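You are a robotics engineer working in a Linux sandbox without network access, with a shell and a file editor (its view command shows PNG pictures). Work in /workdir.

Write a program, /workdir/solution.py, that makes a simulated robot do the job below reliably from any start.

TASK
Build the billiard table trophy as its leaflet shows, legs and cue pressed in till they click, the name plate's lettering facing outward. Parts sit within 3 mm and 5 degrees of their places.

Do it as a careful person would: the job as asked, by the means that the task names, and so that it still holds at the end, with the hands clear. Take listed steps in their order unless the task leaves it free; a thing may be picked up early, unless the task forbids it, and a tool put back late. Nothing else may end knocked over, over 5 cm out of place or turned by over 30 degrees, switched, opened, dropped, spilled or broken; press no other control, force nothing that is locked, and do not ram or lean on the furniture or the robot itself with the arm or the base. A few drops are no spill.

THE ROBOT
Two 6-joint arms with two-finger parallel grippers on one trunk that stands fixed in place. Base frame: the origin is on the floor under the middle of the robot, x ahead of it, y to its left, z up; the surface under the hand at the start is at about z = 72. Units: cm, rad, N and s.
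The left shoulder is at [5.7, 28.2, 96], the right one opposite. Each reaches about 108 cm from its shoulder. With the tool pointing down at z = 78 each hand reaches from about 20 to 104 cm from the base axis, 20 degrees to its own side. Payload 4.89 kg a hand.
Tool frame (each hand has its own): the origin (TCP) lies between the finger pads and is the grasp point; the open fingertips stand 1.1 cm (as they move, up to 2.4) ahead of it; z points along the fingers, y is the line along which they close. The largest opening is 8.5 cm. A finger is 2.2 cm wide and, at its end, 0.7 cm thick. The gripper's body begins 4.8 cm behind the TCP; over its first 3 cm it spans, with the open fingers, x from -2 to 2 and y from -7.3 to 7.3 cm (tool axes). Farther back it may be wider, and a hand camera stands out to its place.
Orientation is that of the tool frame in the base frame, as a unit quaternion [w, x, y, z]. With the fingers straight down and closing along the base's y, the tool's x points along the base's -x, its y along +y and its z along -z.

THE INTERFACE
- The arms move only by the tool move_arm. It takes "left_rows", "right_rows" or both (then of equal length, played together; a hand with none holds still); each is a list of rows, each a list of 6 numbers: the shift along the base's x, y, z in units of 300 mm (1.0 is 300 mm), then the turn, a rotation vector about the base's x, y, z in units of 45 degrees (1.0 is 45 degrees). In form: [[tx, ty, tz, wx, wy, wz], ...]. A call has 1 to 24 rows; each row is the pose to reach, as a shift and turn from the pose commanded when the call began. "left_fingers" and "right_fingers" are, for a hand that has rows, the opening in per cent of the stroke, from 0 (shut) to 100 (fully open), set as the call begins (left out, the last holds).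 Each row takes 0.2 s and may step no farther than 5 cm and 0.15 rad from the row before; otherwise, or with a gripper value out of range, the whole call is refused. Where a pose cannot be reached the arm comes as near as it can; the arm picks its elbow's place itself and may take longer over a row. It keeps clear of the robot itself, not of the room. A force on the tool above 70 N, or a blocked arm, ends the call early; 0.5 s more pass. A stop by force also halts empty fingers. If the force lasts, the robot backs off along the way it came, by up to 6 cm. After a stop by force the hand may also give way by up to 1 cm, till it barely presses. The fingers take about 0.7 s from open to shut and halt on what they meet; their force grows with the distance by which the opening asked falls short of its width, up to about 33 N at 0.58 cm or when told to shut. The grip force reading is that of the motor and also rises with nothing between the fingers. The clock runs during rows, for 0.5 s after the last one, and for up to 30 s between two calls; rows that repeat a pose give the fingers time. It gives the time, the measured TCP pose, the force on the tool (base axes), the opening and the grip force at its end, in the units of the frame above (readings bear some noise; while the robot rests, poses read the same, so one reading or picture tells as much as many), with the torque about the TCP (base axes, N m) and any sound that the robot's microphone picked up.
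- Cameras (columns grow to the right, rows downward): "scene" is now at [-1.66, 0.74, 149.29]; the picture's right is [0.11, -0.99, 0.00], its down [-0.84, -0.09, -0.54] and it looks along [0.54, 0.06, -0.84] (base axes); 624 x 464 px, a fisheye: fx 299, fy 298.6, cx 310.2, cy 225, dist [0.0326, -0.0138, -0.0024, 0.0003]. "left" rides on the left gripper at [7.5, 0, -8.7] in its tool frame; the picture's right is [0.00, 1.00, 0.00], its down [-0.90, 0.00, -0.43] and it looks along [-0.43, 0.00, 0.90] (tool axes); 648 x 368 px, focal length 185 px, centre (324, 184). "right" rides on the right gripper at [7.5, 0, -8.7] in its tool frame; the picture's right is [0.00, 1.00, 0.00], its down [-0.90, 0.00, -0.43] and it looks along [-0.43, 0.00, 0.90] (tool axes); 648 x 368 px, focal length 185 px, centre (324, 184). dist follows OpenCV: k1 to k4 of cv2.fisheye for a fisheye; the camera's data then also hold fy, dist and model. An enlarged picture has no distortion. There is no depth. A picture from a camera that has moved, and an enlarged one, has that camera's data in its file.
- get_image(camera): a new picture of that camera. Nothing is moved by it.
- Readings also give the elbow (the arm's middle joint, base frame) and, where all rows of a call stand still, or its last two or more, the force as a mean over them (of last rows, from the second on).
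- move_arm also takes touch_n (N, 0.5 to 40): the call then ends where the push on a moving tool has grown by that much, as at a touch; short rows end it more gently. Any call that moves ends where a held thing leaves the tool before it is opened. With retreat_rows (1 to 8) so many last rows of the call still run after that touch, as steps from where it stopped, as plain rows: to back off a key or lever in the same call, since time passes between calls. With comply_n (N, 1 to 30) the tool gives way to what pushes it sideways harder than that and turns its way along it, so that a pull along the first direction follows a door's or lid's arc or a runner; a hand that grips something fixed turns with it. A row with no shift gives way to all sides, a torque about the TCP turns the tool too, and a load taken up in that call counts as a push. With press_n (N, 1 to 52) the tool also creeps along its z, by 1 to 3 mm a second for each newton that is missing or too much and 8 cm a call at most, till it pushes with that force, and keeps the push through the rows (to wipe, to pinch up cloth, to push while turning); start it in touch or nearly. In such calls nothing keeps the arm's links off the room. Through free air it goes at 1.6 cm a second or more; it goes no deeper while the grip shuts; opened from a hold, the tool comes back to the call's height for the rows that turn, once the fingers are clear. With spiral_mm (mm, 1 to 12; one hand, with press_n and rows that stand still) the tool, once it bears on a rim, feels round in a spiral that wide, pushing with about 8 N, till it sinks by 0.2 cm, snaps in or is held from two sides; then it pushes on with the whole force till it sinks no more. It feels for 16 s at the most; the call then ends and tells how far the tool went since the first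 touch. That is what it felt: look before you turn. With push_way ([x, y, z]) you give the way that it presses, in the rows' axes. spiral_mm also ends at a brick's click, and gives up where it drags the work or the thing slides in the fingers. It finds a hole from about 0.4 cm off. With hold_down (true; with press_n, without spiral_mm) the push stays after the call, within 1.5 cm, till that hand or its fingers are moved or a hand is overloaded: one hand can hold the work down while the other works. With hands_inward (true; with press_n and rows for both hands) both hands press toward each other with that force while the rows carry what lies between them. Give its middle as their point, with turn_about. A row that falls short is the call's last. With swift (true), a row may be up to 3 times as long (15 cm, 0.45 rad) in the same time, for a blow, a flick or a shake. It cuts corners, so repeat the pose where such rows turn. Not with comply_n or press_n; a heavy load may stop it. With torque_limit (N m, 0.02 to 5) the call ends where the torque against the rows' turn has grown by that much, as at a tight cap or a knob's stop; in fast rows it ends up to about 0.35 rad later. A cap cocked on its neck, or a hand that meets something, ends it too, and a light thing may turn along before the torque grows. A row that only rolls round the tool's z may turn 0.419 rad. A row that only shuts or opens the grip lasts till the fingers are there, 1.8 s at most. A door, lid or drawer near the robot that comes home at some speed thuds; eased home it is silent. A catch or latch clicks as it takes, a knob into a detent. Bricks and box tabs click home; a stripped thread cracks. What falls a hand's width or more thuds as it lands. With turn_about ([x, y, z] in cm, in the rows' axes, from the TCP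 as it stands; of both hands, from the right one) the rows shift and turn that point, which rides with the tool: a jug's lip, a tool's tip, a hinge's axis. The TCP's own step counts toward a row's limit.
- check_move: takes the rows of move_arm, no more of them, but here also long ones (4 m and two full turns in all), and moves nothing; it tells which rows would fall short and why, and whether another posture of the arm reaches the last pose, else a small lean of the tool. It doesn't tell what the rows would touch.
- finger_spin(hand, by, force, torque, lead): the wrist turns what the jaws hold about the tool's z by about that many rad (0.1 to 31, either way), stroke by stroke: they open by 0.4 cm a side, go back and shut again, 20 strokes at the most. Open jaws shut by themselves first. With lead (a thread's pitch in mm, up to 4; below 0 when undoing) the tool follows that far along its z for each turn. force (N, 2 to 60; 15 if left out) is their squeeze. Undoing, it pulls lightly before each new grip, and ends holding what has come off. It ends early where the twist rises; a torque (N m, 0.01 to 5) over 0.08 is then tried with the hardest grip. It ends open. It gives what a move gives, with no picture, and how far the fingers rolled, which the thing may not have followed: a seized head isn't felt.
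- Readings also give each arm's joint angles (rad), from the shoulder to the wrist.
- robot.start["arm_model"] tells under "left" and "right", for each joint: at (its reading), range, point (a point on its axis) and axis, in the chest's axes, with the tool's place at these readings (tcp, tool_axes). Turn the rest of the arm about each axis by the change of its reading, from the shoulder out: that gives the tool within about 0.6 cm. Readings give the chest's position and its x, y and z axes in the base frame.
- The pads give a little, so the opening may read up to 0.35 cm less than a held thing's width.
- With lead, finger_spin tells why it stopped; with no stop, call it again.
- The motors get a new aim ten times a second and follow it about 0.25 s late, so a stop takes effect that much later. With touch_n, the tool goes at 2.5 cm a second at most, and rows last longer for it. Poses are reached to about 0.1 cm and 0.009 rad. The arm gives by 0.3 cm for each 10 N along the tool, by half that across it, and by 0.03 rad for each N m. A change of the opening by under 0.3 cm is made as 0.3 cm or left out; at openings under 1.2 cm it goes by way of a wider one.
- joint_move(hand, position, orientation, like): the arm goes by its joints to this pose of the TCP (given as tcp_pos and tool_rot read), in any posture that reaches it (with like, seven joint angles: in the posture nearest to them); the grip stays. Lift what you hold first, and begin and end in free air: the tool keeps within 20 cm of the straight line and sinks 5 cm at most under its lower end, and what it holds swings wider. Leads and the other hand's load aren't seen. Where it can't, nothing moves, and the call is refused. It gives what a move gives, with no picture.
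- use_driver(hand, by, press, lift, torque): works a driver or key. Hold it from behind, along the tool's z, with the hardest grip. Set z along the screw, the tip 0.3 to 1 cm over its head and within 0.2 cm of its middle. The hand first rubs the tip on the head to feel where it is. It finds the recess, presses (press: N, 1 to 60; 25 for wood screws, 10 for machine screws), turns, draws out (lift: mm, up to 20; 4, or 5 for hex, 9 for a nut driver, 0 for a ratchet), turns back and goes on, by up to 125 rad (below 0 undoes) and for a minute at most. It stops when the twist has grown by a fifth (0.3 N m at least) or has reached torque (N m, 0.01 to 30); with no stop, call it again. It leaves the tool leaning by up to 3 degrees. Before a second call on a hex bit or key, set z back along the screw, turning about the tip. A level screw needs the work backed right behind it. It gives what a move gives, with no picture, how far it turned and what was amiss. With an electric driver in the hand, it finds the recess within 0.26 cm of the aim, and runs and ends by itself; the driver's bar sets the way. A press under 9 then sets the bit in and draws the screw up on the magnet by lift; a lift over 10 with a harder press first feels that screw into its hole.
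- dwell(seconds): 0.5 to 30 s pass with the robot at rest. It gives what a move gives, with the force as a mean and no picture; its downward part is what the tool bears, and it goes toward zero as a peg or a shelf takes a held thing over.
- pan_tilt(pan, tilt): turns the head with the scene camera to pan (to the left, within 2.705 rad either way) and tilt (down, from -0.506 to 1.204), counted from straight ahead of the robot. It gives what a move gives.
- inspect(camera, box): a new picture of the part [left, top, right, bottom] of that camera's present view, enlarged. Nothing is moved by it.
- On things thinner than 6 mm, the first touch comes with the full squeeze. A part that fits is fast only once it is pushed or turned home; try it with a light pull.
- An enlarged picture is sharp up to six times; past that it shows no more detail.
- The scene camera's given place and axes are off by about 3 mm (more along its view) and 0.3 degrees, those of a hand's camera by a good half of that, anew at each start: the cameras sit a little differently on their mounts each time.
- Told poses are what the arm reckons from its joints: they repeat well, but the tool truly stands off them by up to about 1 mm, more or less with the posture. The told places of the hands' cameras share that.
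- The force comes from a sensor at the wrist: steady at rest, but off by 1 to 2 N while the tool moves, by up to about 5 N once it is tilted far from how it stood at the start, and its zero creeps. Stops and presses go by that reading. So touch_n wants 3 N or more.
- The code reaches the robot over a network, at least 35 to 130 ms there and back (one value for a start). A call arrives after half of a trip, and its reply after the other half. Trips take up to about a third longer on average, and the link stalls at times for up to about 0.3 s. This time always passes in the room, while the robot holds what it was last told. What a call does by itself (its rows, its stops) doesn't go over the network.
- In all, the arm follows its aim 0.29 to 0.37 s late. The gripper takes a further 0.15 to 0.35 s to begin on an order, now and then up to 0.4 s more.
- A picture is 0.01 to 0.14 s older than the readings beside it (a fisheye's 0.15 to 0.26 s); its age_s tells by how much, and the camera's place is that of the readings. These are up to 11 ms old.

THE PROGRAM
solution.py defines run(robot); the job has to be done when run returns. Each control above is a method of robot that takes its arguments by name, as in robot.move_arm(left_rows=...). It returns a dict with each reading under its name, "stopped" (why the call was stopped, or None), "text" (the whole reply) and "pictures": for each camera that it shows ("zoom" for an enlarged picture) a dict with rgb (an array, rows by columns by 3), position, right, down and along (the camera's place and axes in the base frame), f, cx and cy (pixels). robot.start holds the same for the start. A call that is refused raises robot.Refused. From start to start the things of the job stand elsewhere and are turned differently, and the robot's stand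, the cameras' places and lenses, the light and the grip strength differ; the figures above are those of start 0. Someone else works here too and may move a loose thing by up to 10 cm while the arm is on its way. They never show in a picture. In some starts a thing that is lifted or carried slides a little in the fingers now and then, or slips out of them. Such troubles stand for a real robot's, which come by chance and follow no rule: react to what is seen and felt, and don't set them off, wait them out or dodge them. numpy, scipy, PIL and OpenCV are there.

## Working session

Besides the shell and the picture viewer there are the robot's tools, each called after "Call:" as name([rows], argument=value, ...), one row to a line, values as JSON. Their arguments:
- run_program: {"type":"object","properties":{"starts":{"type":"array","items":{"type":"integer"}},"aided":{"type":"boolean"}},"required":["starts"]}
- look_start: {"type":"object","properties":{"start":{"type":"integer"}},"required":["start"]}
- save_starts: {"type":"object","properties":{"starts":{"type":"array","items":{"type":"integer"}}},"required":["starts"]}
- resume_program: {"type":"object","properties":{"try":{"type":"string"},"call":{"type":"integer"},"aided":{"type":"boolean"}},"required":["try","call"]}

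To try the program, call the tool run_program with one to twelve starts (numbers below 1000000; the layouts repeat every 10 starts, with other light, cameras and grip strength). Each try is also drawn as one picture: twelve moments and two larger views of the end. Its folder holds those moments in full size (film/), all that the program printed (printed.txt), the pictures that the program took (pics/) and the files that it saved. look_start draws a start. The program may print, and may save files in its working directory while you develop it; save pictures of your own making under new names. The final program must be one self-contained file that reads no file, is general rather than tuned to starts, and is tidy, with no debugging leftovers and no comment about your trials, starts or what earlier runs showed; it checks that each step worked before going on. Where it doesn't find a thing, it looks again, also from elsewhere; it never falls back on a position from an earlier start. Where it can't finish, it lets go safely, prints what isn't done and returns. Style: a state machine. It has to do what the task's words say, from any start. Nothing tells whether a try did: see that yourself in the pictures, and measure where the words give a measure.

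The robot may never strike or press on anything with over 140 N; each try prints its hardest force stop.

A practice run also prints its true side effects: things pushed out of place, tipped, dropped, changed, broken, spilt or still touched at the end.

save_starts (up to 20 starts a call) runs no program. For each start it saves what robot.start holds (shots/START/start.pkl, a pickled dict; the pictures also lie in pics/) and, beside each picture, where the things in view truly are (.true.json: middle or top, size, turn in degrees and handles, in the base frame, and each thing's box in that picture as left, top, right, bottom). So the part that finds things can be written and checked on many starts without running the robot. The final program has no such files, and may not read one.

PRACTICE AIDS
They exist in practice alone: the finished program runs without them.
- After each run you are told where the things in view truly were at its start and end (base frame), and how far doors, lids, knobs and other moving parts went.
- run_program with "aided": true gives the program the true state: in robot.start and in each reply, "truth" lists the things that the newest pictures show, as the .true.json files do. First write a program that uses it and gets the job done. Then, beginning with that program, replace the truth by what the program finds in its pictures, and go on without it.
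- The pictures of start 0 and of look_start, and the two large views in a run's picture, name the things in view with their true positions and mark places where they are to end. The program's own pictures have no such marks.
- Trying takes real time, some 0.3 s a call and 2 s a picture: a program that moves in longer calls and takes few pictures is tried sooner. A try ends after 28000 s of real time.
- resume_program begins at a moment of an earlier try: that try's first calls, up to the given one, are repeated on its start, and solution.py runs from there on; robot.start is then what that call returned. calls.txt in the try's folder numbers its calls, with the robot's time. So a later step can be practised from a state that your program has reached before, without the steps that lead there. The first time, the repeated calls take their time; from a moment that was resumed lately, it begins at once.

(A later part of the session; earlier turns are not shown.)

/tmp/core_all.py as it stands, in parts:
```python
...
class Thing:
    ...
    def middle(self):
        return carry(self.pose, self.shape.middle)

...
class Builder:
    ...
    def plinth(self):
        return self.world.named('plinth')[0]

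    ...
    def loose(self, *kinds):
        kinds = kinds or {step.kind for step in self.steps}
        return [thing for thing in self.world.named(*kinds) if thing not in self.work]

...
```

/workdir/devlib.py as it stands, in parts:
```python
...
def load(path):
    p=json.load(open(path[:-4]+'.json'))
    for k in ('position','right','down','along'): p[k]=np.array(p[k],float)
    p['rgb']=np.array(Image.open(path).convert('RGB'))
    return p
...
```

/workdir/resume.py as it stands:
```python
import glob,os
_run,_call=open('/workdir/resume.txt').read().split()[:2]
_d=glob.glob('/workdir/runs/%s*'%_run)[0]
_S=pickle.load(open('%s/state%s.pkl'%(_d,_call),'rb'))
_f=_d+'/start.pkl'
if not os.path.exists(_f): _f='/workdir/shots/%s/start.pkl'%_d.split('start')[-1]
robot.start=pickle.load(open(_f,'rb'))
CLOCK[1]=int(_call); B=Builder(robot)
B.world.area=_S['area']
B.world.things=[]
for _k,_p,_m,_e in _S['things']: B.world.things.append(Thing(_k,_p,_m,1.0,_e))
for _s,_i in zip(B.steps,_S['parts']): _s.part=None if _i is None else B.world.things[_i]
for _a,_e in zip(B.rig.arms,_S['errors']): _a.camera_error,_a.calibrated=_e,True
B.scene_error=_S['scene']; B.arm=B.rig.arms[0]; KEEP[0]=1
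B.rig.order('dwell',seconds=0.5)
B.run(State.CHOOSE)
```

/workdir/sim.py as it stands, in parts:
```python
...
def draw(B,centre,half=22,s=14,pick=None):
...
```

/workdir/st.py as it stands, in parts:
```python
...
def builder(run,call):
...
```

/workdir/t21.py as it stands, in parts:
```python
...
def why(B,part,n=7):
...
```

```bash
cd /workdir; sed -n 291,560p src/i_build.py
```

```text
                fit = fit_shape(SHAPES['plinth'], self.plinth.pose, [view], [0.6, 0.6, 0.3, 0.006, 0.006, 0.02],
                                solids_of(self.world.but(self.plinth)))
                if fit.quality > 0.4:
                    views.append(view)
                    fits.append(fit)
            if len(fits) < 3 or max(gap_between(fit.pose, fits[-1].pose)[0] for fit in fits) > 1.2:
                self.world.things.remove(self.plinth)
                return self.failed('the plinth has moved', State.SURVEY)
            arm.camera_error, self.plinth.pose = camera_error(views, fits)
            arm.calibrated = self.plinth.exact = True
            note('  camera', arm.name, arm.camera_error, self.plinth.pose, np.array([f.quality for f in fits]))  # DBG
        shift = pose((self.plinth.middle - before) * [1, 1, 0])
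        self.scene_error = inv(self.scene.told) @ shift @ self.scene.camera
        for thing in self.world.but(self.plinth):
            thing.pose = shift @ thing.pose
        return State.CHOOSE

    def choose(self):
        if self.step is None:
            return State.REVIEW
        if self.step.failures > MOST_FAILURES:
            return State.DONE
        parts = self.loose(self.step.kind)
        parts = [part for part in parts if support_level(part, [self.plinth]) > BENCH_Z] or parts
        if not parts:
            return State.SEARCH if self.spots else self.failed('not found', State.SURVEY)
        pick = self.cheapest(parts, [self.goal])
        self.pick, self.aside = pick or self.clearing(parts), pick is None
        if self.pick is None:
            self.spots, self.world.things = [part.middle for part in parts], self.world.but(*parts)
            return self.failed('no free grip', State.SEARCH)
        self.arm, self.part, self.place = self.pick.arm, self.pick.thing, None
        note('  pick', self.arm.name, self.part.kind, self.pick.tool, 'cost', self.pick.cost)  # DBG
        return self.failed(f'the {self.part.kind} has to be moved first', State.APPROACH) if self.aside else State.APPROACH

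    def search(self):
        step, spot = self.step, self.spots.pop(0) * [1, 1, 0] + BENCH_Z * Z
        self.arm = min(self.rig.arms, key=lambda arm: np.linalg.norm(arm.shoulder - spot))
        self.view_from_above(self.arm, spot, 14)
        area = spot[:2] + [[-13], [13]]
        view = self.arm.look(bench_grid(area, 13).reshape(-1, 3), tiles=3)
        KEEP[0] = 0  # DBG
        seated = judged(step.kind, self.goal, [view], [0.3, 0.3, 0.5, 0.05, 0.05, 0.03], self.world.things)
        if seated.merit > 0.45 and not overlaps(seated, self.world.but(*self.work)):
            KEEP[0] = 1  # DBG
            self.world.things.append(seated)
            self.part, self.tries = seated, 0
            return State.CHECK
        self.world.forget_moved(view, self.loose())
        self.world.discover(view, area, {step.kind for step in self.steps if step.part is None})
        KEEP[0] = 1  # DBG
        return State.CHOOSE

    def approach(self):
        pick, arm, part = self.pick, self.arm, self.part
        self.travel(arm, self.lookout(arm, pick.backed(6), pick.opening), pick.opening)
        views = [arm.look(part.points, 1.5), arm.look(part.points, 8)]
        if not self.measure_loose(part, views[:1]):
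            self.world.refuted.append(part)
            return self.missed(part, 'not where it was')
        if part.kind == 'plate':
            part.pose = read_plate(views[0], part.pose)
        for other in self.world.but(part, *self.work):
            if other.solids.distances(part.points).min() < (3 if other.exact else 6) and other.shape.size < 16:
                self.measure_loose(other, views, tilted=False)
        self.pick = self.cheapest([part], None if self.aside else [self.goal], [arm])
        if self.pick is None and pick.stroke is not None:
            self.pick = self.nudging(part, [arm])
        if self.pick is None:
            return self.failed('no free grip from here', State.CHOOSE)
        note('  pick', self.pick.tool, 'cost', self.pick.cost, 'open', self.pick.opening, self.pick.stroke)  # DBG
        return State.GRASP if self.pick.stroke is None else State.NUDGE

    def nudge(self):
        pick, arm, part = self.pick, self.arm, self.part
        self.travel(arm, pick.backed(5), 0)
        arm.settle(pick.backed(5))
        if not arm.feel(pick.tool):
            arm.feel(shifted(pick.tool, pick.stroke), 5, 0.3)
        gone = (arm.pose[:3, 3] - pick.tool[:3, 3]) * [1, 1, 0]
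        note('  nudged', gone, arm.pose[2, 3] - pick.tool[2, 3], arm.reading('ft_force'))  # DBG
        clear = shifted(arm.pose, -0.4 * gone / max(np.linalg.norm(gone), 0.4))
        arm.move(clear, raised(clear, 5), step=0.6)
        self.world.things.remove(part)
        self.spots = [part.middle + gone]
        return State.SEARCH

    def grasp(self):
        pick, arm = self.pick, self.arm
        self.travel(arm, pick.backed(4.5), pick.opening)
        if not arm.feel(pick.backed(1.5), step=0.4):
            arm.settle(pick.backed(1.5))
            arm.feel(pick.tool)
        if gap_between(arm.pose, pick.tool)[0] < 0.3 and self.still_there():
            arm.grip(0)
            note('  down', inv(pick.tool) @ arm.pose, 'width', arm.width, pick.width, arm.reading('grasp_force'), arm.reading('ft_force'))  # DBG
            if arm.holding and abs(arm.width - pick.width) < 0.3:
                pick.held = shifted(pick.held, -(inv(pick.tool) @ arm.pose)[:3, 3] * [1, 0, 1])
                self.spots, self.tries, self.step.home, arm.loaded = [], 0, False, True
                arm.move(raised(arm.pose, 2.7), step=0.5)
                return State.SET_ASIDE if self.aside else State.CARRY
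            arm.grip(pick.opening)
        note('  short', inv(pick.tool) @ arm.pose)  # DBG
        arm.move(pick.backed(2), pick.backed(4.5), step=1.0)
        self.part.misses += 1
        return self.failed('no grip', State.APPROACH)

    def carry(self):
        pick, arm, part = self.pick, self.arm, self.part
        if self.measure_held() is None:
            return self.failed('not to be made out in the hand', State.SET_ASIDE)
        self.place = best_place(arm, part.kind, pick.held, arm.width, [self.goal], self.world.obstacles(part))
        if self.place is None:
            return self.failed('cannot be put in as it is held', State.SET_ASIDE)
        note('  place', self.place.tool(pick.held), 'drop', self.place.drop, 'cost', self.place.cost)  # DBG
        self.travel(arm, self.place.tool(pick.held, self.step.entry + 2.5))
        return State.ALIGN

    def align(self):
        arm, height = self.arm, self.step.entry + 0.5
        for _ in range(3):
            before = self.aim(height)
            if not self.gauge():
                return self.failed('not to be made out over the work', State.SET_ASIDE)
            if change_between(self.place.held, self.pick.held) > 1.2:
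                return self.failed('it has slid in the fingers', State.CARRY)
            target = self.aim(height)
            arm.move(raised(target, max(0, arm.pose[2, 3] - target[2, 3])), step=0.5)
            if not arm.feel(target, step=0.4):
                arm.settle(target)
            note('  aligned', self.step.misfit(arm.pose @ self.pick.held, self.place.goal).ravel())  # DBG
            if change_between(before, target) < 0.4:
                break
        return State.INSERT

    def insert(self):
        arm, step = self.arm, self.step
        wanted = 0.45 if step.kind in TURNED else 0.15
        for force in (4.0, 9.0):
            arm.feel(self.aim(self.place.drop or -0.25), force)
            note('  insert', force, 'left', self.height_left(), step.misfit(arm.pose @ self.pick.held, self.place.goal).ravel(), arm.reading('ft_force'))  # DBG
            if self.height_left() < wanted:
                break
        self.gauge()
        note('  gauged', step.misfit(arm.pose @ self.pick.held, self.place.goal).ravel())  # DBG
        if self.height_left() < wanted + 0.1:
            if step.kind == 'cue':
                step.home = arm.push(52)
            return State.RELEASE
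        arm.move(raised(arm.pose, max(0.8, step.entry + 0.8 - self.height_left())), step=0.3)
        self.tries += 1
        return State.ALIGN if self.tries < len(TRIES) else self.failed('does not go in', State.SET_ASIDE)

    def release(self):
        self.part.pose, self.tries = self.place.goal, 0
        self.let_go()
        return State.CHECK

    def press(self):
        arm, step, part = self.arm, self.step, self.part
        if part.kind == 'leg':
            width, point = 1.2, LEG_SHOULDER * Z
        elif part.kind == 'cue':
            width, point = 2.0, (part.shape.high[2] - 4.8 - tip_ahead(2.0)) * Z
        else:
            mark = step.marks[step.misfit(part.pose, self.goal)[:, 2].argmax()]
            width, point = 0.0, (0.7 * mark[0], 0.7 * mark[1], BEAM_TOP if part.kind == 'beam' else part.shape.high[2])
        spot, obstacles = carry(part.pose, point) + tip_ahead(width) * Z, self.world.obstacles(part)
        tools = [oriented(spot, yaw) for yaw in np.arange(12) * deg(30)]
        tool = max(tools, key=lambda T: obstacles.clearance(hand_balls(arm, T, width)) - 0.2 * abs(arm.posture(T).spin))
        above = raised(tool, part.points[:, 2].max() + tip_ahead(width) + 1.5 - tool[2, 3])
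        self.travel(arm, above, width)
        arm.settle(above)
        arm.feel(raised(tool, -0.5))
        if abs(arm.pose[2, 3] - tool[2, 3]) < 0.6:
            snapped = arm.push(52 if part.kind in TURNED else 14)
            felt = arm.pose[2, 3] - tip_ahead(width) - carry(self.goal, point)[2]
            step.home = snapped if part.kind in TURNED else felt < 0.2
            note('  pressed', snapped, 'felt', felt)  # DBG
        arm.move(above, step=1.0)
        self.tries += 1
        return State.CHECK

    def check(self):
        step, part, arm = self.step, self.part, self.arm
        arm.move(self.lookout(arm, raised(arm.pose, 1.5), STROKE), width=STROKE)
        for slack in (1, 2.5):
            views = [arm.look(part.points, 1.5), arm.look(np.vstack([part.points, self.plinth.points]), 0.5)]
            self.measure_work(views)
            sigma = slack * np.array([0.2, 0.2, 0.04 if part.kind in BALLS else 0.25, 0.03, 0.03, 0.02])
            found = judged(part.kind, self.goal, views[:1], sigma, self.world.but(part))
            note('  placed', inv(self.goal) @ found.pose, 'merit', found.merit, step.misfit(found.pose, self.goal).ravel())  # DBG
            if found.merit > 0.35 or slack > 1:
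                break
            self.view_from_above(arm, found.middle, 7, 0, -20)
        if found.merit < 0.3:
            return self.missed(part, 'not in its place')
        part.pose, part.exact = read_plate(views[0], found.pose) if part.kind == 'plate' else found.pose, True
        misfit = step.misfit(part.pose, self.goal)
        beside, high = np.linalg.norm(misfit[:, :2], axis=1).max(), misfit[:, 2].max()
        if step.home if part.kind in TURNED else beside < 0.3 and high < (0.35 if step.home else 0.2):
            part.pose, step.part = self.goal, part
            return State.CHOOSE
        if beside < 0.4 and high < step.entry and self.tries < 3 and part.kind not in BALLS:
            return State.PRESS
        return self.failed('sits badly', State.CHOOSE)

    def set_aside(self):
        arm, part, held = self.arm, self.part, self.pick.held
        goals = self.spare_places(part)
        place = best_place(arm, part.kind, held, arm.width, goals, self.world.obstacles(part))
        if place:
            tool = place.tool(held)
        else:
            tool = oriented(goals[0][:3, 3], yaw_and_tilt(arm.pose)[0])
            tool = raised(tool, BENCH_Z - Thing(part.kind, tool @ held).points[:, 2].min())
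        self.travel(arm, raised(tool, 3))
        arm.feel(raised(tool, -1.0), step=0.3)
        part.pose = arm.pose @ held
        self.let_go()
        self.world.things.remove(part)
        self.spots = [part.middle]
        return State.SEARCH

    def recover(self):
        arm = self.rig.mover
        self.rig.order('dwell', seconds=1.0)
        dropped, arm.loaded = arm.loaded and not arm.holding, arm.loaded and arm.holding
        arm.feel(within_reach(arm, raised(arm.pose, 2.5)), 15, 0.5)
        if dropped:
            self.part.pose = arm.pose @ self.pick.held
            state = self.missed(self.part, 'slipped out of the fingers')
            self.spots += [arm.last_hold[:3, 3]] * int(gap_between(arm.last_hold, arm.pose)[0] > 12)
            return state
        if self.arm is not None and self.arm.loaded:
            return State.SET_ASIDE if self.aside else State.CARRY
        return State.SURVEY

    def review(self):
        self.view_from_above(self.arm, self.plinth.middle + 8 * Z, 10, 0, -15)
        view = self.arm.look(np.vstack([thing.points for thing in self.work]), tiles=2)
        self.measure_work([view])
        for step in self.steps:
            part = step.part
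            found = judged(part.kind, part.pose, [view], [0.1, 0.1, 0.1, 0.01, 0.01, 0.01], self.world.but(part))
            note('  review', step.name, found.merit, found.seen, step.misfit(found.pose, part.pose).ravel())  # DBG
            if found.seen > 0.5 and found.merit < 0.15:
                step.part = None
                return self.missed(part, 'no longer in its place')
        return State.DONE

    def finish(self):
        """Sets down what is still held, takes the hands clear and tells what is left undone."""
        for arm in self.rig.arms:
            try:
                if arm.loaded:
                    arm.loaded = False
                    arm.feel(raised(arm.pose, BENCH_Z - arm.pose[2, 3]), step=0.4)
                    self.let_go()
                self.follow(arm, arm.parked)
            except (Interrupted, self.rig.robot.Refused) as trouble:
                print(f'The {arm.name} hand is not parked: {trouble}')
        missing = [step.name for step in self.steps if step.part is None]
        print('Not done: ' + ', '.join(missing) if missing else 'The trophy is built.')


def run(robot):
    if 'arm_model' not in robot.start or robot.start['time_s'] > 1: return exec(open('/workdir/resume.py').read(), globals(), locals())  # DBG
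    pickle.dump(dict(robot.start), open('start.pkl', 'wb'))  # DBG
    Builder(robot).run()
```

```bash
cd /workdir; python3 -c "
import pickle
s=pickle.load(open('runs/018_start9/start.pkl','rb'))
print(s['arm_model']['left']['range'], s['arm_model']['right']['range'])
"; cat st.py; cat t21.py; cat sim.py; cat resume.py; cat ed.py; ls
```

```text
[[-2.96706, 2.96706], [-1.65806, 1.95477], [0.0, 0.0], [0.03491, 2.86234], [-1.15192, 4.76475], [-2.96706, 2.96706], [-3.05433, 3.05433]] [[-2.96706, 2.96706], [-1.65806, 1.95477], [0.0, 0.0], [0.03491, 2.86234], [-1.15192, 4.76475], [-2.96706, 2.96706], [-3.05433, 3.05433]]
"""offline Builder from a dumped state"""
import pickle,glob,types
from devlib import *
C=core()
def builder(run,call):
    d=glob.glob(f'/workdir/runs/{run}*')[0]
    S=pickle.load(open(f'{d}/state{call}.pkl','rb'))
    robot=types.SimpleNamespace(start=pickle.load(open(sorted(glob.glob('/workdir/shots/*/start.pkl'))[0],'rb')))
    B=C.Builder(robot)
    B.world.area=S['area']; B.world.things=[C.Thing(k,p,m,1.0,e) for k,p,m,e in S['things']]
    for s,i in zip(B.steps,S['parts']): s.part=None if i is None else B.world.things[i]
    return B
from sim import *
def why(B,part,n=7):
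    print(C.ps(part.pose),'covered',C.covered(part,B.world.but(part,*B.work)),[(t.kind,np.round(t.pose[:2,3],1).tolist()) for t in B.world.but(part,*B.work) if t.solids.distances(part.points).min()<10])
    rows=[]; near=[t for t in B.world.but(part) if t.solids.distances(part.points).min()<30]
    for cost,tool,opening,width,held in C.grips(part):
      if opening-width>0.5: continue
      for arm in B.rig.arms:
        p=C.Pick(arm,part,tool,opening,width,held,0); way=[p.backed(d) for d in (0,2,4.5)]
        st=max(arm.posture(T).stretch for T in way); sp=max(abs(arm.posture(T).spin) for T in way)
        if st>83: continue
        cl={}; hb=[C.hand_balls(arm,T,opening) for T in way]
        for t in near: cl[t.kind]=min(cl.get(t.kind,9),min(t.solids.clearance(h) for h in hb))
        cl['bench']=(hb[0][:,2]-hb[0][:,3]).min()-72
        rows.append((min(min(cl.values()),81.1-st,2.97-sp),arm.name,C.ps(tool),width,round(st,1),round(sp,2),{k:round(float(v),2) for k,v in cl.items() if v<0.3}))
    for r in sorted(rows,key=lambda r:-r[0])[:n]: print('%.2f'%r[0],*r[1:])
if __name__=='__main__':
    B=builder('018_start9',285); why(B,B.loose('end slate')[0]); ims=[draw(B,(92,14))]
    B=builder('018_start5',490); why(B,B.loose('white ball')[0]); ims.append(draw(B,(100,37)))
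    cv2.imwrite('/tmp/m.png',np.hstack(ims))
"""sim.py layout[:seed] ... : planner-only dry run (parts are teleported)"""
import sys,time,pickle,os
from st import *
C.note=lambda *a:None
COUNT={'leg':4,'beam':2,'end slate':2,'middle slate':1,'short rail':2,'long rail':2,'white ball':1,'red ball':1,'yellow ball':1}
def make(s,seed):
    robot=types.SimpleNamespace(start=pickle.load(open(sorted(glob.glob('/workdir/shots/*/start.pkl'))[0],'rb')))
    B=C.Builder(robot); B.world.area,th=pickle.load(open(f'/workdir/v/w{s}.pkl','rb'))
    B.world.things=[C.Thing(k,p,m,1.0,True) for k,p,m in th]
    rng=np.random.default_rng(1000*s+seed)
    if seed:
        B.world.things=[t for t in B.world.things if t.kind not in COUNT or rng.random()>(0.8 if t.kind in C.BALLS+('leg',) else 0.3)]
    for k,n in COUNT.items():
        while len(B.world.named(k))<n:
            c=B.plinth.middle; x,y=c[0]+rng.uniform(-27,27),c[1]+rng.uniform(-34,40)
            t=C.Thing(k,C.flat(x,y,72,rng.uniform(-np.pi,np.pi))@C.resting(k,C.LYING if k=='leg' else C.UPRIGHT),0.9,1.0,True)
            if (t.points[:,:2]>B.world.area[0]+2).all() and C.solids_of(B.world.things).clearance(C.Shape.rows(np.vstack([t.points,t.points+3*C.Z]),[0]))>0.05: B.world.things.append(t)
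    return B
def play(B,verbose=False):
    out=[]; B.failed=lambda why,state:state
    while B.step:
        for attempt in range(5):
            t0=time.time(); st=B.choose(); dt=time.time()-t0
            if st is not C.State.APPROACH: return out+['STUCK %s %s'%(B.step.name,np.round(B.spots,1).tolist())]
            p=B.pick; tag='%s%s'%(p.thing.kind,np.round(p.thing.middle[:2]).astype(int))
            if dt>8: out.append('slow%.0f'%dt)
            if verbose: print(B.step.name,tag,p.arm.name,C.ps(p.tool),'cost %.1f'%p.cost,'w',p.width,'aside',B.aside,p.stroke,'%.1fs'%dt)
            if p.stroke is not None: p.thing.pose=C.shifted(p.thing.pose,p.stroke); out.append('nudge %s %.0f'%(tag,np.linalg.norm(p.stroke)))
            elif B.aside:
                pl=C.best_place(p.arm,p.thing.kind,p.held,p.width,B.spare_places(p.thing),B.world.obstacles(p.thing)); p.thing.pose=pl.goal; out.append('aside %s%s'%(tag,'!' if p.width==6.2 else ''))
            else:
                if p.cost>7: out.append('dear %s %.0f'%(tag,p.cost))
                p.thing.pose=B.goal; B.step.part=p.thing; break
        else: return out+['LOOP '+B.step.name]
    return out
if __name__=='__main__':
    for a in sys.argv[1:]:
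        if a=='-v': continue
        s,seed=(list(map(int,a.split(':')))+[0])[:2]; t0=time.time()
        print(a,'; '.join(play(make(s,seed),'-v' in sys.argv)),'(%.0fs)'%(time.time()-t0),flush=True)
def draw(B,centre,half=22,s=14,pick=None):
    im=np.full((2*half*s,2*half*s,3),235,np.uint8)
    def px(P): return np.column_stack([(centre[1]+half-P[:,1])*s,(centre[0]+half-P[:,0])*s]).astype(int)
    rows=np.vstack([t.points for t in B.world.things]); rows=rows[np.argsort(rows[:,2])]
    for (u,v),z in zip(px(rows),rows[:,2]):
        c=cv2.applyColorMap(np.uint8([[min(255,(z-72)*22)]]),cv2.COLORMAP_JET)[0,0]; cv2.circle(im,(int(u),int(v)),2,c.tolist(),-1)
    if pick is not None:
        for u,v in px(C.carry(pick.tool,C.hand_points(round(pick.opening,1))[:,:3])): cv2.circle(im,(int(u),int(v)),1,(0,0,0),-1)
    return im
import glob,os
_run,_call=open('/workdir/resume.txt').read().split()[:2]
_d=glob.glob('/workdir/runs/%s*'%_run)[0]
_S=pickle.load(open('%s/state%s.pkl'%(_d,_call),'rb'))
_f=_d+'/start.pkl'
if not os.path.exists(_f): _f='/workdir/shots/%s/start.pkl'%_d.split('start')[-1]
robot.start=pickle.load(open(_f,'rb'))
CLOCK[1]=int(_call); B=Builder(robot)
B.world.area=_S['area']
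B.world.things=[]
for _k,_p,_m,_e in _S['things']: B.world.things.append(Thing(_k,_p,_m,1.0,_e))
for _s,_i in zip(B.steps,_S['parts']): _s.part=None if _i is None else B.world.things[_i]
for _a,_e in zip(B.rig.arms,_S['errors']): _a.camera_error,_a.calibrated=_e,True
B.scene_error=_S['scene']; B.arm=B.rig.arms[0]; KEEP[0]=1
B.rig.order('dwell',seconds=0.5)
B.run(State.CHOOSE)
def sub(f,a,b,n=1):
    f=f if '/' in f else [x for x in __import__('glob').glob('/workdir/src/*.py') if x.split('/')[-1].startswith(f)][0]
    s=open(f).read(); assert s.count(a)>=1,(f,a); assert n!=1 or s.count(a)==1,('many',f,a); open(f,'w').write(s.replace(a,b))
def between(f,a,b,new):
    """replaces from the start of a up to the start of b"""
    f=f if '/' in f else [x for x in __import__('glob').glob('/workdir/src/*.py') if x.split('/')[-1].startswith(f)][0]
    s=open(f).read(); assert s.count(a)==1,(f,a,s.count(a)); i=s.index(a); j=s.index(b,i+1) if b else len(s); open(f,'w').write(s[:i]+new+s[j:])
__pycache__
build.sh
dbg.py
devlib.py
ed.py
exp.py
gmm.py
montage.py
odd.py
ov.py
pics
resume.py
resume.txt
runs
shapefit.py
shots
sim.py
solution.py
src
st.py
start0
t1.py
t10.py
t11.py
t12.py
t13.py
t14.py
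t15.py
t16.py
t17.py
t18.py
t19.py
t2.py
t20.py
t21.py
t3.py
t4.py
t5.py
t6.py
t7.py
t8.py
t9.py
t9.sh
train.py
v
xlib.py
```

```bash
cd /workdir; grep -n "nudged" -B8 -A3 runs/018_start7/log.txt | cut -c1-220 | head -120; sed -n 1,5p runs/018_start7/calls.txt | cut -c1-300
```

```text
157-231 390.1   placed (-0.03 -0.06 0.10 | -0.3 0.1 -0.0) merit 0.67 [-0.06  0.03  0.1 ]
158-231 390.1 == CHOOSE front right leg
159-231 390.1   pick left leg (70.51 8.88 74.79 | 180.0 0.0 90.0) cost -3.95
160-231 390.1 !! the leg has to be moved first
161-231 390.1 == APPROACH 
162-234 396.4   near leg (68.86 7.10 73.13 | 0.2 89.0 145.9) merit 0.83 moved [-0.01 -0.03 -0.  ] free 0.83 [-0.  0.  0.]
163-234 396.4   pick (70.50 8.85 74.79 | 180.0 0.0 90.0) cost -3.97 open 0.00 [-12.3   0.    0. ]
164-234 396.4 == NUDGE 
165:241 411.8   nudged [-4.2   0.02  0.  ] 0.00 [-0.1, 0.6, -0.5]
166-242 414.9 == SEARCH 
167-252 417.8   found leg (65.55 7.13 73.17 | 0.7 88.9 154.7) 0.74
168-252 417.8 == CHOOSE front right leg
169-252 417.8   pick left leg (67.57 8.49 74.83 | 180.0 0.0 90.0) cost -4.06
170-252 417.8 !! the leg has to be moved first
171-252 417.8 == APPROACH 
172-255 426.1   near leg (65.57 7.13 73.11 | 0.7 89.0 154.9) merit 0.82 moved [ 0.01 -0.01 -0.06] free 0.82 [-0. -0. -0.]
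173-255 426.1   pick (67.58 8.48 74.77 | 180.0 0.0 90.0) cost -4.07 open 0.00 [-9.3  0.   0. ]
174-255 426.1 == NUDGE 
175:262 440.1   nudged [-1.53  0.07  0.  ] 0.05 [0.1, 0.8, -0.4]
176-263 443.2 == SEARCH 
177-273 446.1   found leg (64.91 7.11 73.17 | 0.2 89.0 153.2) 0.73
178-273 446.1 == CHOOSE front right leg
179-273 446.1   pick left leg (66.94 8.52 74.83 | 180.0 0.0 90.0) cost -4.26
180-273 446.1 !! the leg has to be moved first
181-273 446.1 == APPROACH 
182-276 454.9   near leg (64.96 7.12 73.11 | 0.2 89.0 153.4) merit 0.81 moved [ 0.05 -0.   -0.07] free 0.81 [-0. -0. -0.]
183-276 454.9   pick (67.00 8.52 74.77 | 180.0 0.0 90.0) cost -4.28 open 0.00 [-8.3  0.   0. ]
184-276 454.9 == NUDGE 
185:283 469.1   nudged [-1.86  0.03  0.  ] 0.05 [-0.2, 0.6, -0.9]
186-284 472.1 == SEARCH 
187-294 475.1   found leg (64.17 7.11 73.15 | -0.1 88.9 151.8) 0.78
188-294 475.1 == CHOOSE front right leg
--
204-319 514.6 !! no free grip from here
205-319 514.6 == CHOOSE front right leg
206-319 514.6   pick left leg (65.98 8.66 74.77 | 180.0 0.0 90.0) cost -4.19
207-319 514.6 !! the leg has to be moved first
208-319 514.6 == APPROACH 
209-324 530.9   near leg (64.19 7.12 73.08 | -0.1 89.0 151.9) merit 0.79 moved [-0.03 -0.09 -0.03] free 0.79 [-0. -0. -0.]
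210-324 530.9   pick (65.95 8.57 74.74 | 180.0 0.0 90.0) cost -4.25 open 0.00 [-7.3  0.   0. ]
211-324 530.9 == NUDGE 
212:331 544.7   nudged [-1.22 -0.04 -0.  ] -0.04 [-0.5, 0.9, -0.7]
213-332 547.8 == SEARCH 
214-342 550.7   found leg (63.66 7.06 73.14 | -0.6 88.9 145.8) 0.79
215-342 550.7 == CHOOSE front right leg
--
219-347 565.0 !! no free grip from here
220-347 565.0 == CHOOSE front right leg
221-347 565.0   pick left leg (65.33 8.81 74.79 | 180.0 0.0 90.0) cost -4.43
222-347 565.0 !! the leg has to be moved first
223-347 565.0 == APPROACH 
224-352 581.9   near leg (63.71 7.06 73.12 | -0.6 89.0 145.9) merit 0.80 moved [-0.01 -0.05 -0.01] free 0.80 [-0.  0.  0.]
225-352 581.9   pick (65.33 8.77 74.78 | 180.0 0.0 90.0) cost -4.45 open 0.00 [-7.3  0.   0. ]
226-352 581.9 == NUDGE 
227:356 594.5   nudged [-4.35  0.13 -0.  ] -0.03 [-0.6, 3.3, -0.1]
228-357 597.6 == SEARCH 
229-367 600.5   found leg (61.09 7.85 73.16 | -0.0 89.0 168.5) 0.82
230-367 600.5 == CHOOSE front right leg
1 5.1 s move_arm
2 9.4 s move_arm
3 10.6 s pan_tilt
4 11.7 s dwell
5 11.8 s inspect
```

```bash
cd /workdir; cat > t22.py <<'EOF'
from t21 import *
B=builder('018_start7',231); p=B.loose('leg')[0]; why(B,p,10); ims=[draw(B,(68,8),16,20)]
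B=builder('018_start6',sorted(int(f.split('state')[-1][:-4]) for f in glob.glob('runs/018_start6/state*.pkl'))[0]); ims.append(draw(B,B.plinth.middle[:2],32,10))
cv2.imwrite('/tmp/m.png',np.hstack(ims))
EOF
python3 t22.py; sed -n 188,204p runs/018_start7/log.txt | cut -c1-200; grep -n "nudged\|!!" runs/018_start6/log.txt
```

```text
(68.87 7.14 73.14 | 0.2 89.2 145.9) covered False [('holder', [73.1, 18.7])]
-0.12 left (65.33 9.94 74.99 | 171.0 -45.0 -34.3) 2.27 42.9 2.77 {'plinth': 0.18, 'holder': -0.12}
-0.12 right (65.33 9.94 74.99 | 171.0 -45.0 -34.3) 2.27 69.6 1.7 {'plinth': 0.18, 'holder': -0.12}
-0.12 left (65.33 9.94 74.99 | -171.0 45.0 145.7) 2.27 42.9 0.38 {'plinth': 0.18, 'holder': -0.12}
-0.12 right (65.33 9.94 74.99 | -171.0 45.0 145.7) 2.27 69.6 1.44 {'plinth': 0.18, 'holder': -0.12}
-0.16 left (65.46 9.87 75.11 | 171.0 -38.0 -34.3) 2.27 44.0 2.75 {'plinth': 0.17, 'holder': -0.16}
-0.16 right (65.46 9.87 75.11 | 171.0 -38.0 -34.3) 2.27 69.8 1.74 {'plinth': 0.17, 'holder': -0.16}
-0.16 left (65.46 9.87 75.11 | -171.0 38.0 145.7) 2.27 44.0 0.4 {'plinth': 0.17, 'holder': -0.16}
-0.16 right (65.46 9.87 75.11 | -171.0 38.0 145.7) 2.27 69.8 1.4 {'plinth': 0.17, 'holder': -0.16}
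-0.17 left (65.33 9.55 74.78 | 180.0 -45.0 -34.3) 2.27 42.9 2.85 {'plinth': -0.17, 'holder': -0.08}
-0.17 right (65.33 9.55 74.78 | 180.0 -45.0 -34.3) 2.27 65.4 1.87 {'plinth': -0.17, 'holder': -0.08}
294 475.1 == CHOOSE front right leg
294 475.1   pick right leg (59.23 9.39 75.01 | -171.0 -45.0 -28.2) cost 7.45
294 475.1 == APPROACH 
299 489.3   near leg (64.17 7.19 73.14 | -0.1 88.9 151.7) merit 0.75 moved [ 0.    0.08 -0.01] free 0.75 [ 0.  0. -0.]
299 489.3   pick (59.53 9.30 75.21 | -171.0 -30.0 -28.2) cost 8.08 open 2.72 None
299 489.3 == GRASP 
305 498.9   short (0.47 -0.03 -0.76 | -0.3 0.1 0.1)
306 501.0 !! no grip
306 501.0 == APPROACH 
309 502.1   near leg (64.20 7.18 73.10 | -0.1 89.0 151.8) merit 0.76 moved [ 0.02 -0.01 -0.04] free 0.75 [ 0.    0.   -0.01]
309 502.1   pick (59.55 9.29 75.17 | -171.0 -30.0 -28.1) cost 8.08 open 2.72 None
309 502.1 == GRASP 
315 511.4   short (0.45 -0.00 -0.84 | 0.1 0.2 0.2)
316 513.5 !! no grip
316 513.5 == APPROACH 
319 514.6   near leg (64.21 7.20 73.12 | -0.1 89.1 151.7) merit 0.79 moved [0.01 0.02 0.01] free 0.78 [ 0. -0.  0.]
319 514.6 !! no free grip from here
110:150 265.4 !! the leg has to be moved first
228:300 497.2 !! the white ball has to be moved first
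```

View /tmp/m.png

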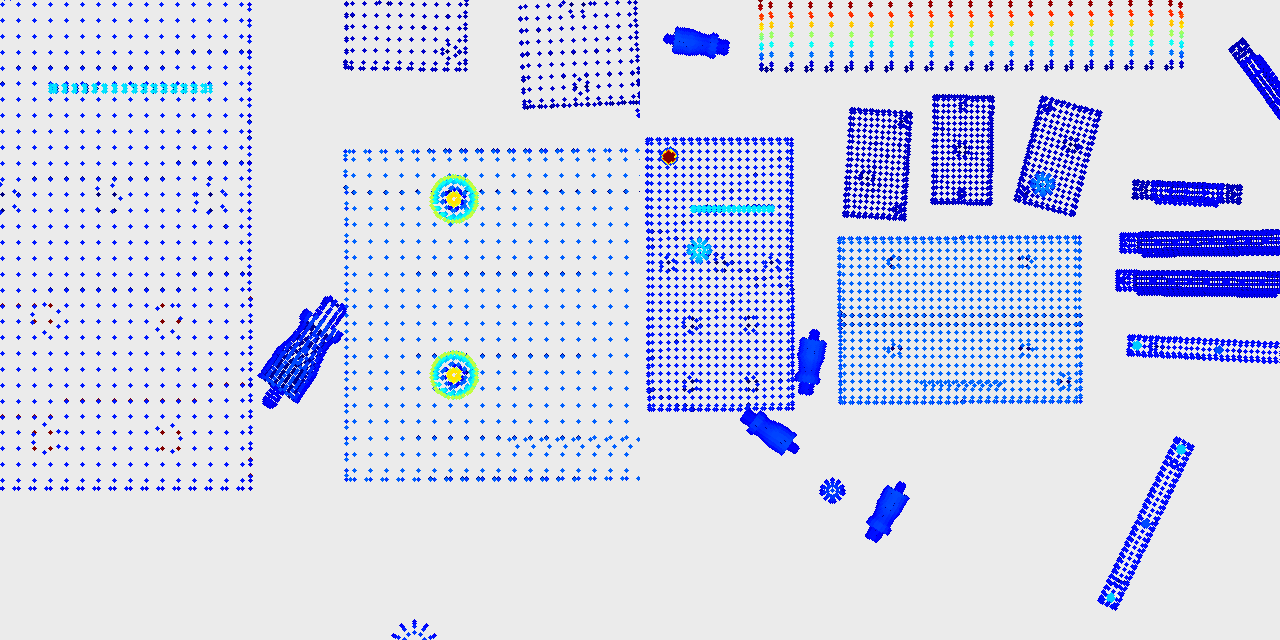

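```bash
cd /workdir; for d in runs/01[0-9]_*; do f=$d/log.txt; [ -f $f ] || continue; grep -n "slipped out" $f | head -6 | while IFS=: read n rest; do echo "$d: $(head -n $n $f | grep '  pick [lr]' | tail -1 | cut -c1-80) | $(head -n $n $f | grep '  down' | tail -1 | cut -c1-12) -> $(echo $rest | cut -c1-12) | $(tail -n +$n $f | grep -m1 'found\|doubt' | cut -c10-90)"; done; done; ls runs | tail -30
```

```text
runs/010_start0: 294 417.3   pick left leg (64.15 42.70 74.39 | 178.6 -45.0 -95.1) cost 4.47 ASID | 300 434.9    -> 312 455.4 !! |    found leg (44.66 41.27 73.10 | -0.2 89.0 7.4) 0.83
runs/016_start0: 276 473.6   pick right end slate (84.78 -0.73 74.30 | 180.0 12.0 179.3) cost 1.1 | 286 495.3    -> 289 500.5 !! |    found end slate (85.16 -0.73 72.00 | -0.3 0.1 -90.0) 0.93
runs/016_start1:  28  80.0   pick left leg (52.17 26.40 74.74 | -180.0 -45.0 -105.0) cost 0.46 |  36  98.8    -> 41 107.2 !!  |    found leg (50.87 13.81 73.11 | 0.2 89.1 139.1) 0.79
runs/016_start2: 173 298.8   pick right beam (49.97 -25.16 74.64 | 180.0 0.0 -80.2) cost 0.18 | 184 319.1    -> 189 326.2 !! |    found beam (50.07 -25.31 71.91 | 0.2 -0.0 -79.8) 0.84
runs/016_start2: 278 449.4   pick left end slate (79.26 8.71 74.04 | 180.0 0.0 169.7) cost 0.48 | 290 473.4    -> 295 481.1 !! |    found end slate (79.30 8.94 72.02 | -0.4 0.1 -101.6) 0.88
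runs/016_start2: 439 686.2   pick right long rail (70.04 -25.63 74.67 | 180.0 0.0 -99.0) cost 0.1 | 449 700.7    -> 454 708.4 !! |    found long rail (70.04 -25.60 71.98 | -0.1 0.1 81.1) 0.84
runs/017_start8: 205 372.2   pick right beam (54.38 -19.59 74.66 | 179.8 0.0 -179.6) cost 0.27 | 216 388.0    -> 219 393.4 !! |    found beam (54.38 -19.51 72.00 | 0.0 0.1 -178.0) 0.92
005_start2
005_start3
005_start4
005_start5
005_start6
005_start7
005_start8
005_start9
006_start9
007_start9
008_start2
009_start0
010_start0
011_start0
012_start3
013_start3
014_start3
015_start3
016_start0
016_start1
016_start2
016_start4
017_start5
017_start6
017_start7
017_start8
018_start5
018_start6
018_start7
018_start9
```

```bash
cd /workdir; grep -c "  down" runs/01[0-9]_*/log.txt; grep -h "!!" runs/016*/log.txt runs/018*/log.txt runs/017_start[678]/log.txt runs/01[2-5]*/log.txt | sed 's/^[0-9 .]*//' | sort | uniq -c | sort -rn; grep -h "  held" runs/016*/log.txt runs/018*/log.txt runs/017_start[678]/log.txt | grep -v "held 0" | cut -c1-120 | head -50
```

```text
runs/010_start0/log.txt:11
runs/012_start3/log.txt:16
runs/013_start3/log.txt:7
runs/014_start3/log.txt:2
runs/015_start3/log.txt:2
runs/016_start0/log.txt:20
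runs/016_start1/log.txt:21
runs/016_start2/log.txt:22
runs/016_start4/log.txt:18
runs/017_start5/log.txt:10
runs/017_start6/log.txt:6
runs/017_start7/log.txt:5
runs/017_start8/log.txt:20
runs/018_start5/log.txt:13
runs/018_start6/log.txt:20
runs/018_start7/log.txt:15
runs/018_start9/log.txt:7
     51 !! no free grip
     27 !! no free grip from here
     20 !! no grip
     14 !! the leg has to be moved first
      8 !! sits badly
      6 !! slipped out of the fingers
      6 !! not where it was
      6 !! it moved in the fingers
      3 !! the red ball has to be moved first
      2 !! the white ball has to be moved first
      2 !! not found
      1 !! not to be made out in the hand
313 526.3   held 1 [0.48 0.9  0.9 ] (0.08 0.02 0.44 | -0.1 1.6 0.0)
394 646.9   held 2 [0.11 0.13 0.15] (0.25 0.18 -0.07 | 3.0 3.7 0.8)
396 646.9   held again 0.28 (0.07 0.09 1.47 | 4.3 38.0 3.2)
539 861.8   held 1 [0.71 0.88 0.88] (0.09 0.00 -0.18 | -0.0 0.0 0.0)
640 1014.2   held 2 [0.51 0.51 0.72] (0.14 -0.00 0.40 | 0.0 15.8 0.2)
166 295.4   held 1 [0.65 0.76 0.76] (0.10 -0.02 0.27 | -0.0 -2.6 0.0)
307 500.3   held 1 [0.74 0.81 0.81] (0.04 0.01 0.28 | -0.2 1.1 -0.0)
574 905.8   held 1 [0.53 0.75 0.75] (0.08 -0.01 -0.16 | -0.0 -0.0 0.0)
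659 1049.9   held 2 [0.59 0.51 0.71] (-0.01 0.01 0.56 | -0.4 15.4 -0.1)
565 867.1   held 1 [0.72 0.83 0.84] (0.12 0.00 -0.11 | -0.0 -0.0 0.0)
650 997.1   held 1 [0.64 0.69 0.72] (-0.07 0.03 0.04 | -0.1 0.2 0.0)
511 797.5   held 1 [0.81 0.92 0.91] (0.11 -0.03 -0.10 | -0.0 -0.0 -0.0)
263 414.8   held 1 [0.78 0.92 0.92] (-0.12 -0.06 0.07 | -0.1 0.2 -0.1)
397 618.6   held 2 [0.62 0.62 0.79] (0.11 0.04 -0.04 | -5.9 0.8 0.0)
563 914.8   held 1 [0.62 0.72 0.73] (-0.09 -0.01 0.12 | 0.0 -0.0 -0.0)
633 1026.4   held 2 [0.52 0.45 0.74] (0.15 0.00 0.41 | 0.1 16.5 0.1)
131 248.5   held 1 [0.53 0.79 0.8 ] (0.02 -0.01 0.15 | 0.3 -3.0 -0.2)
111 216.9   held 2 [0.16 0.4  0.86] (-0.46 0.02 0.74 | -0.1 -14.2 0.0)
593 923.6   held 1 [0.73 0.78 0.78] (-0.08 -0.11 0.06 | -0.0 0.0 0.0)
598 929.3   held 1 [0.64 0.8  0.81] (0.11 0.03 -0.22 | -0.0 -0.0 -0.0)
```

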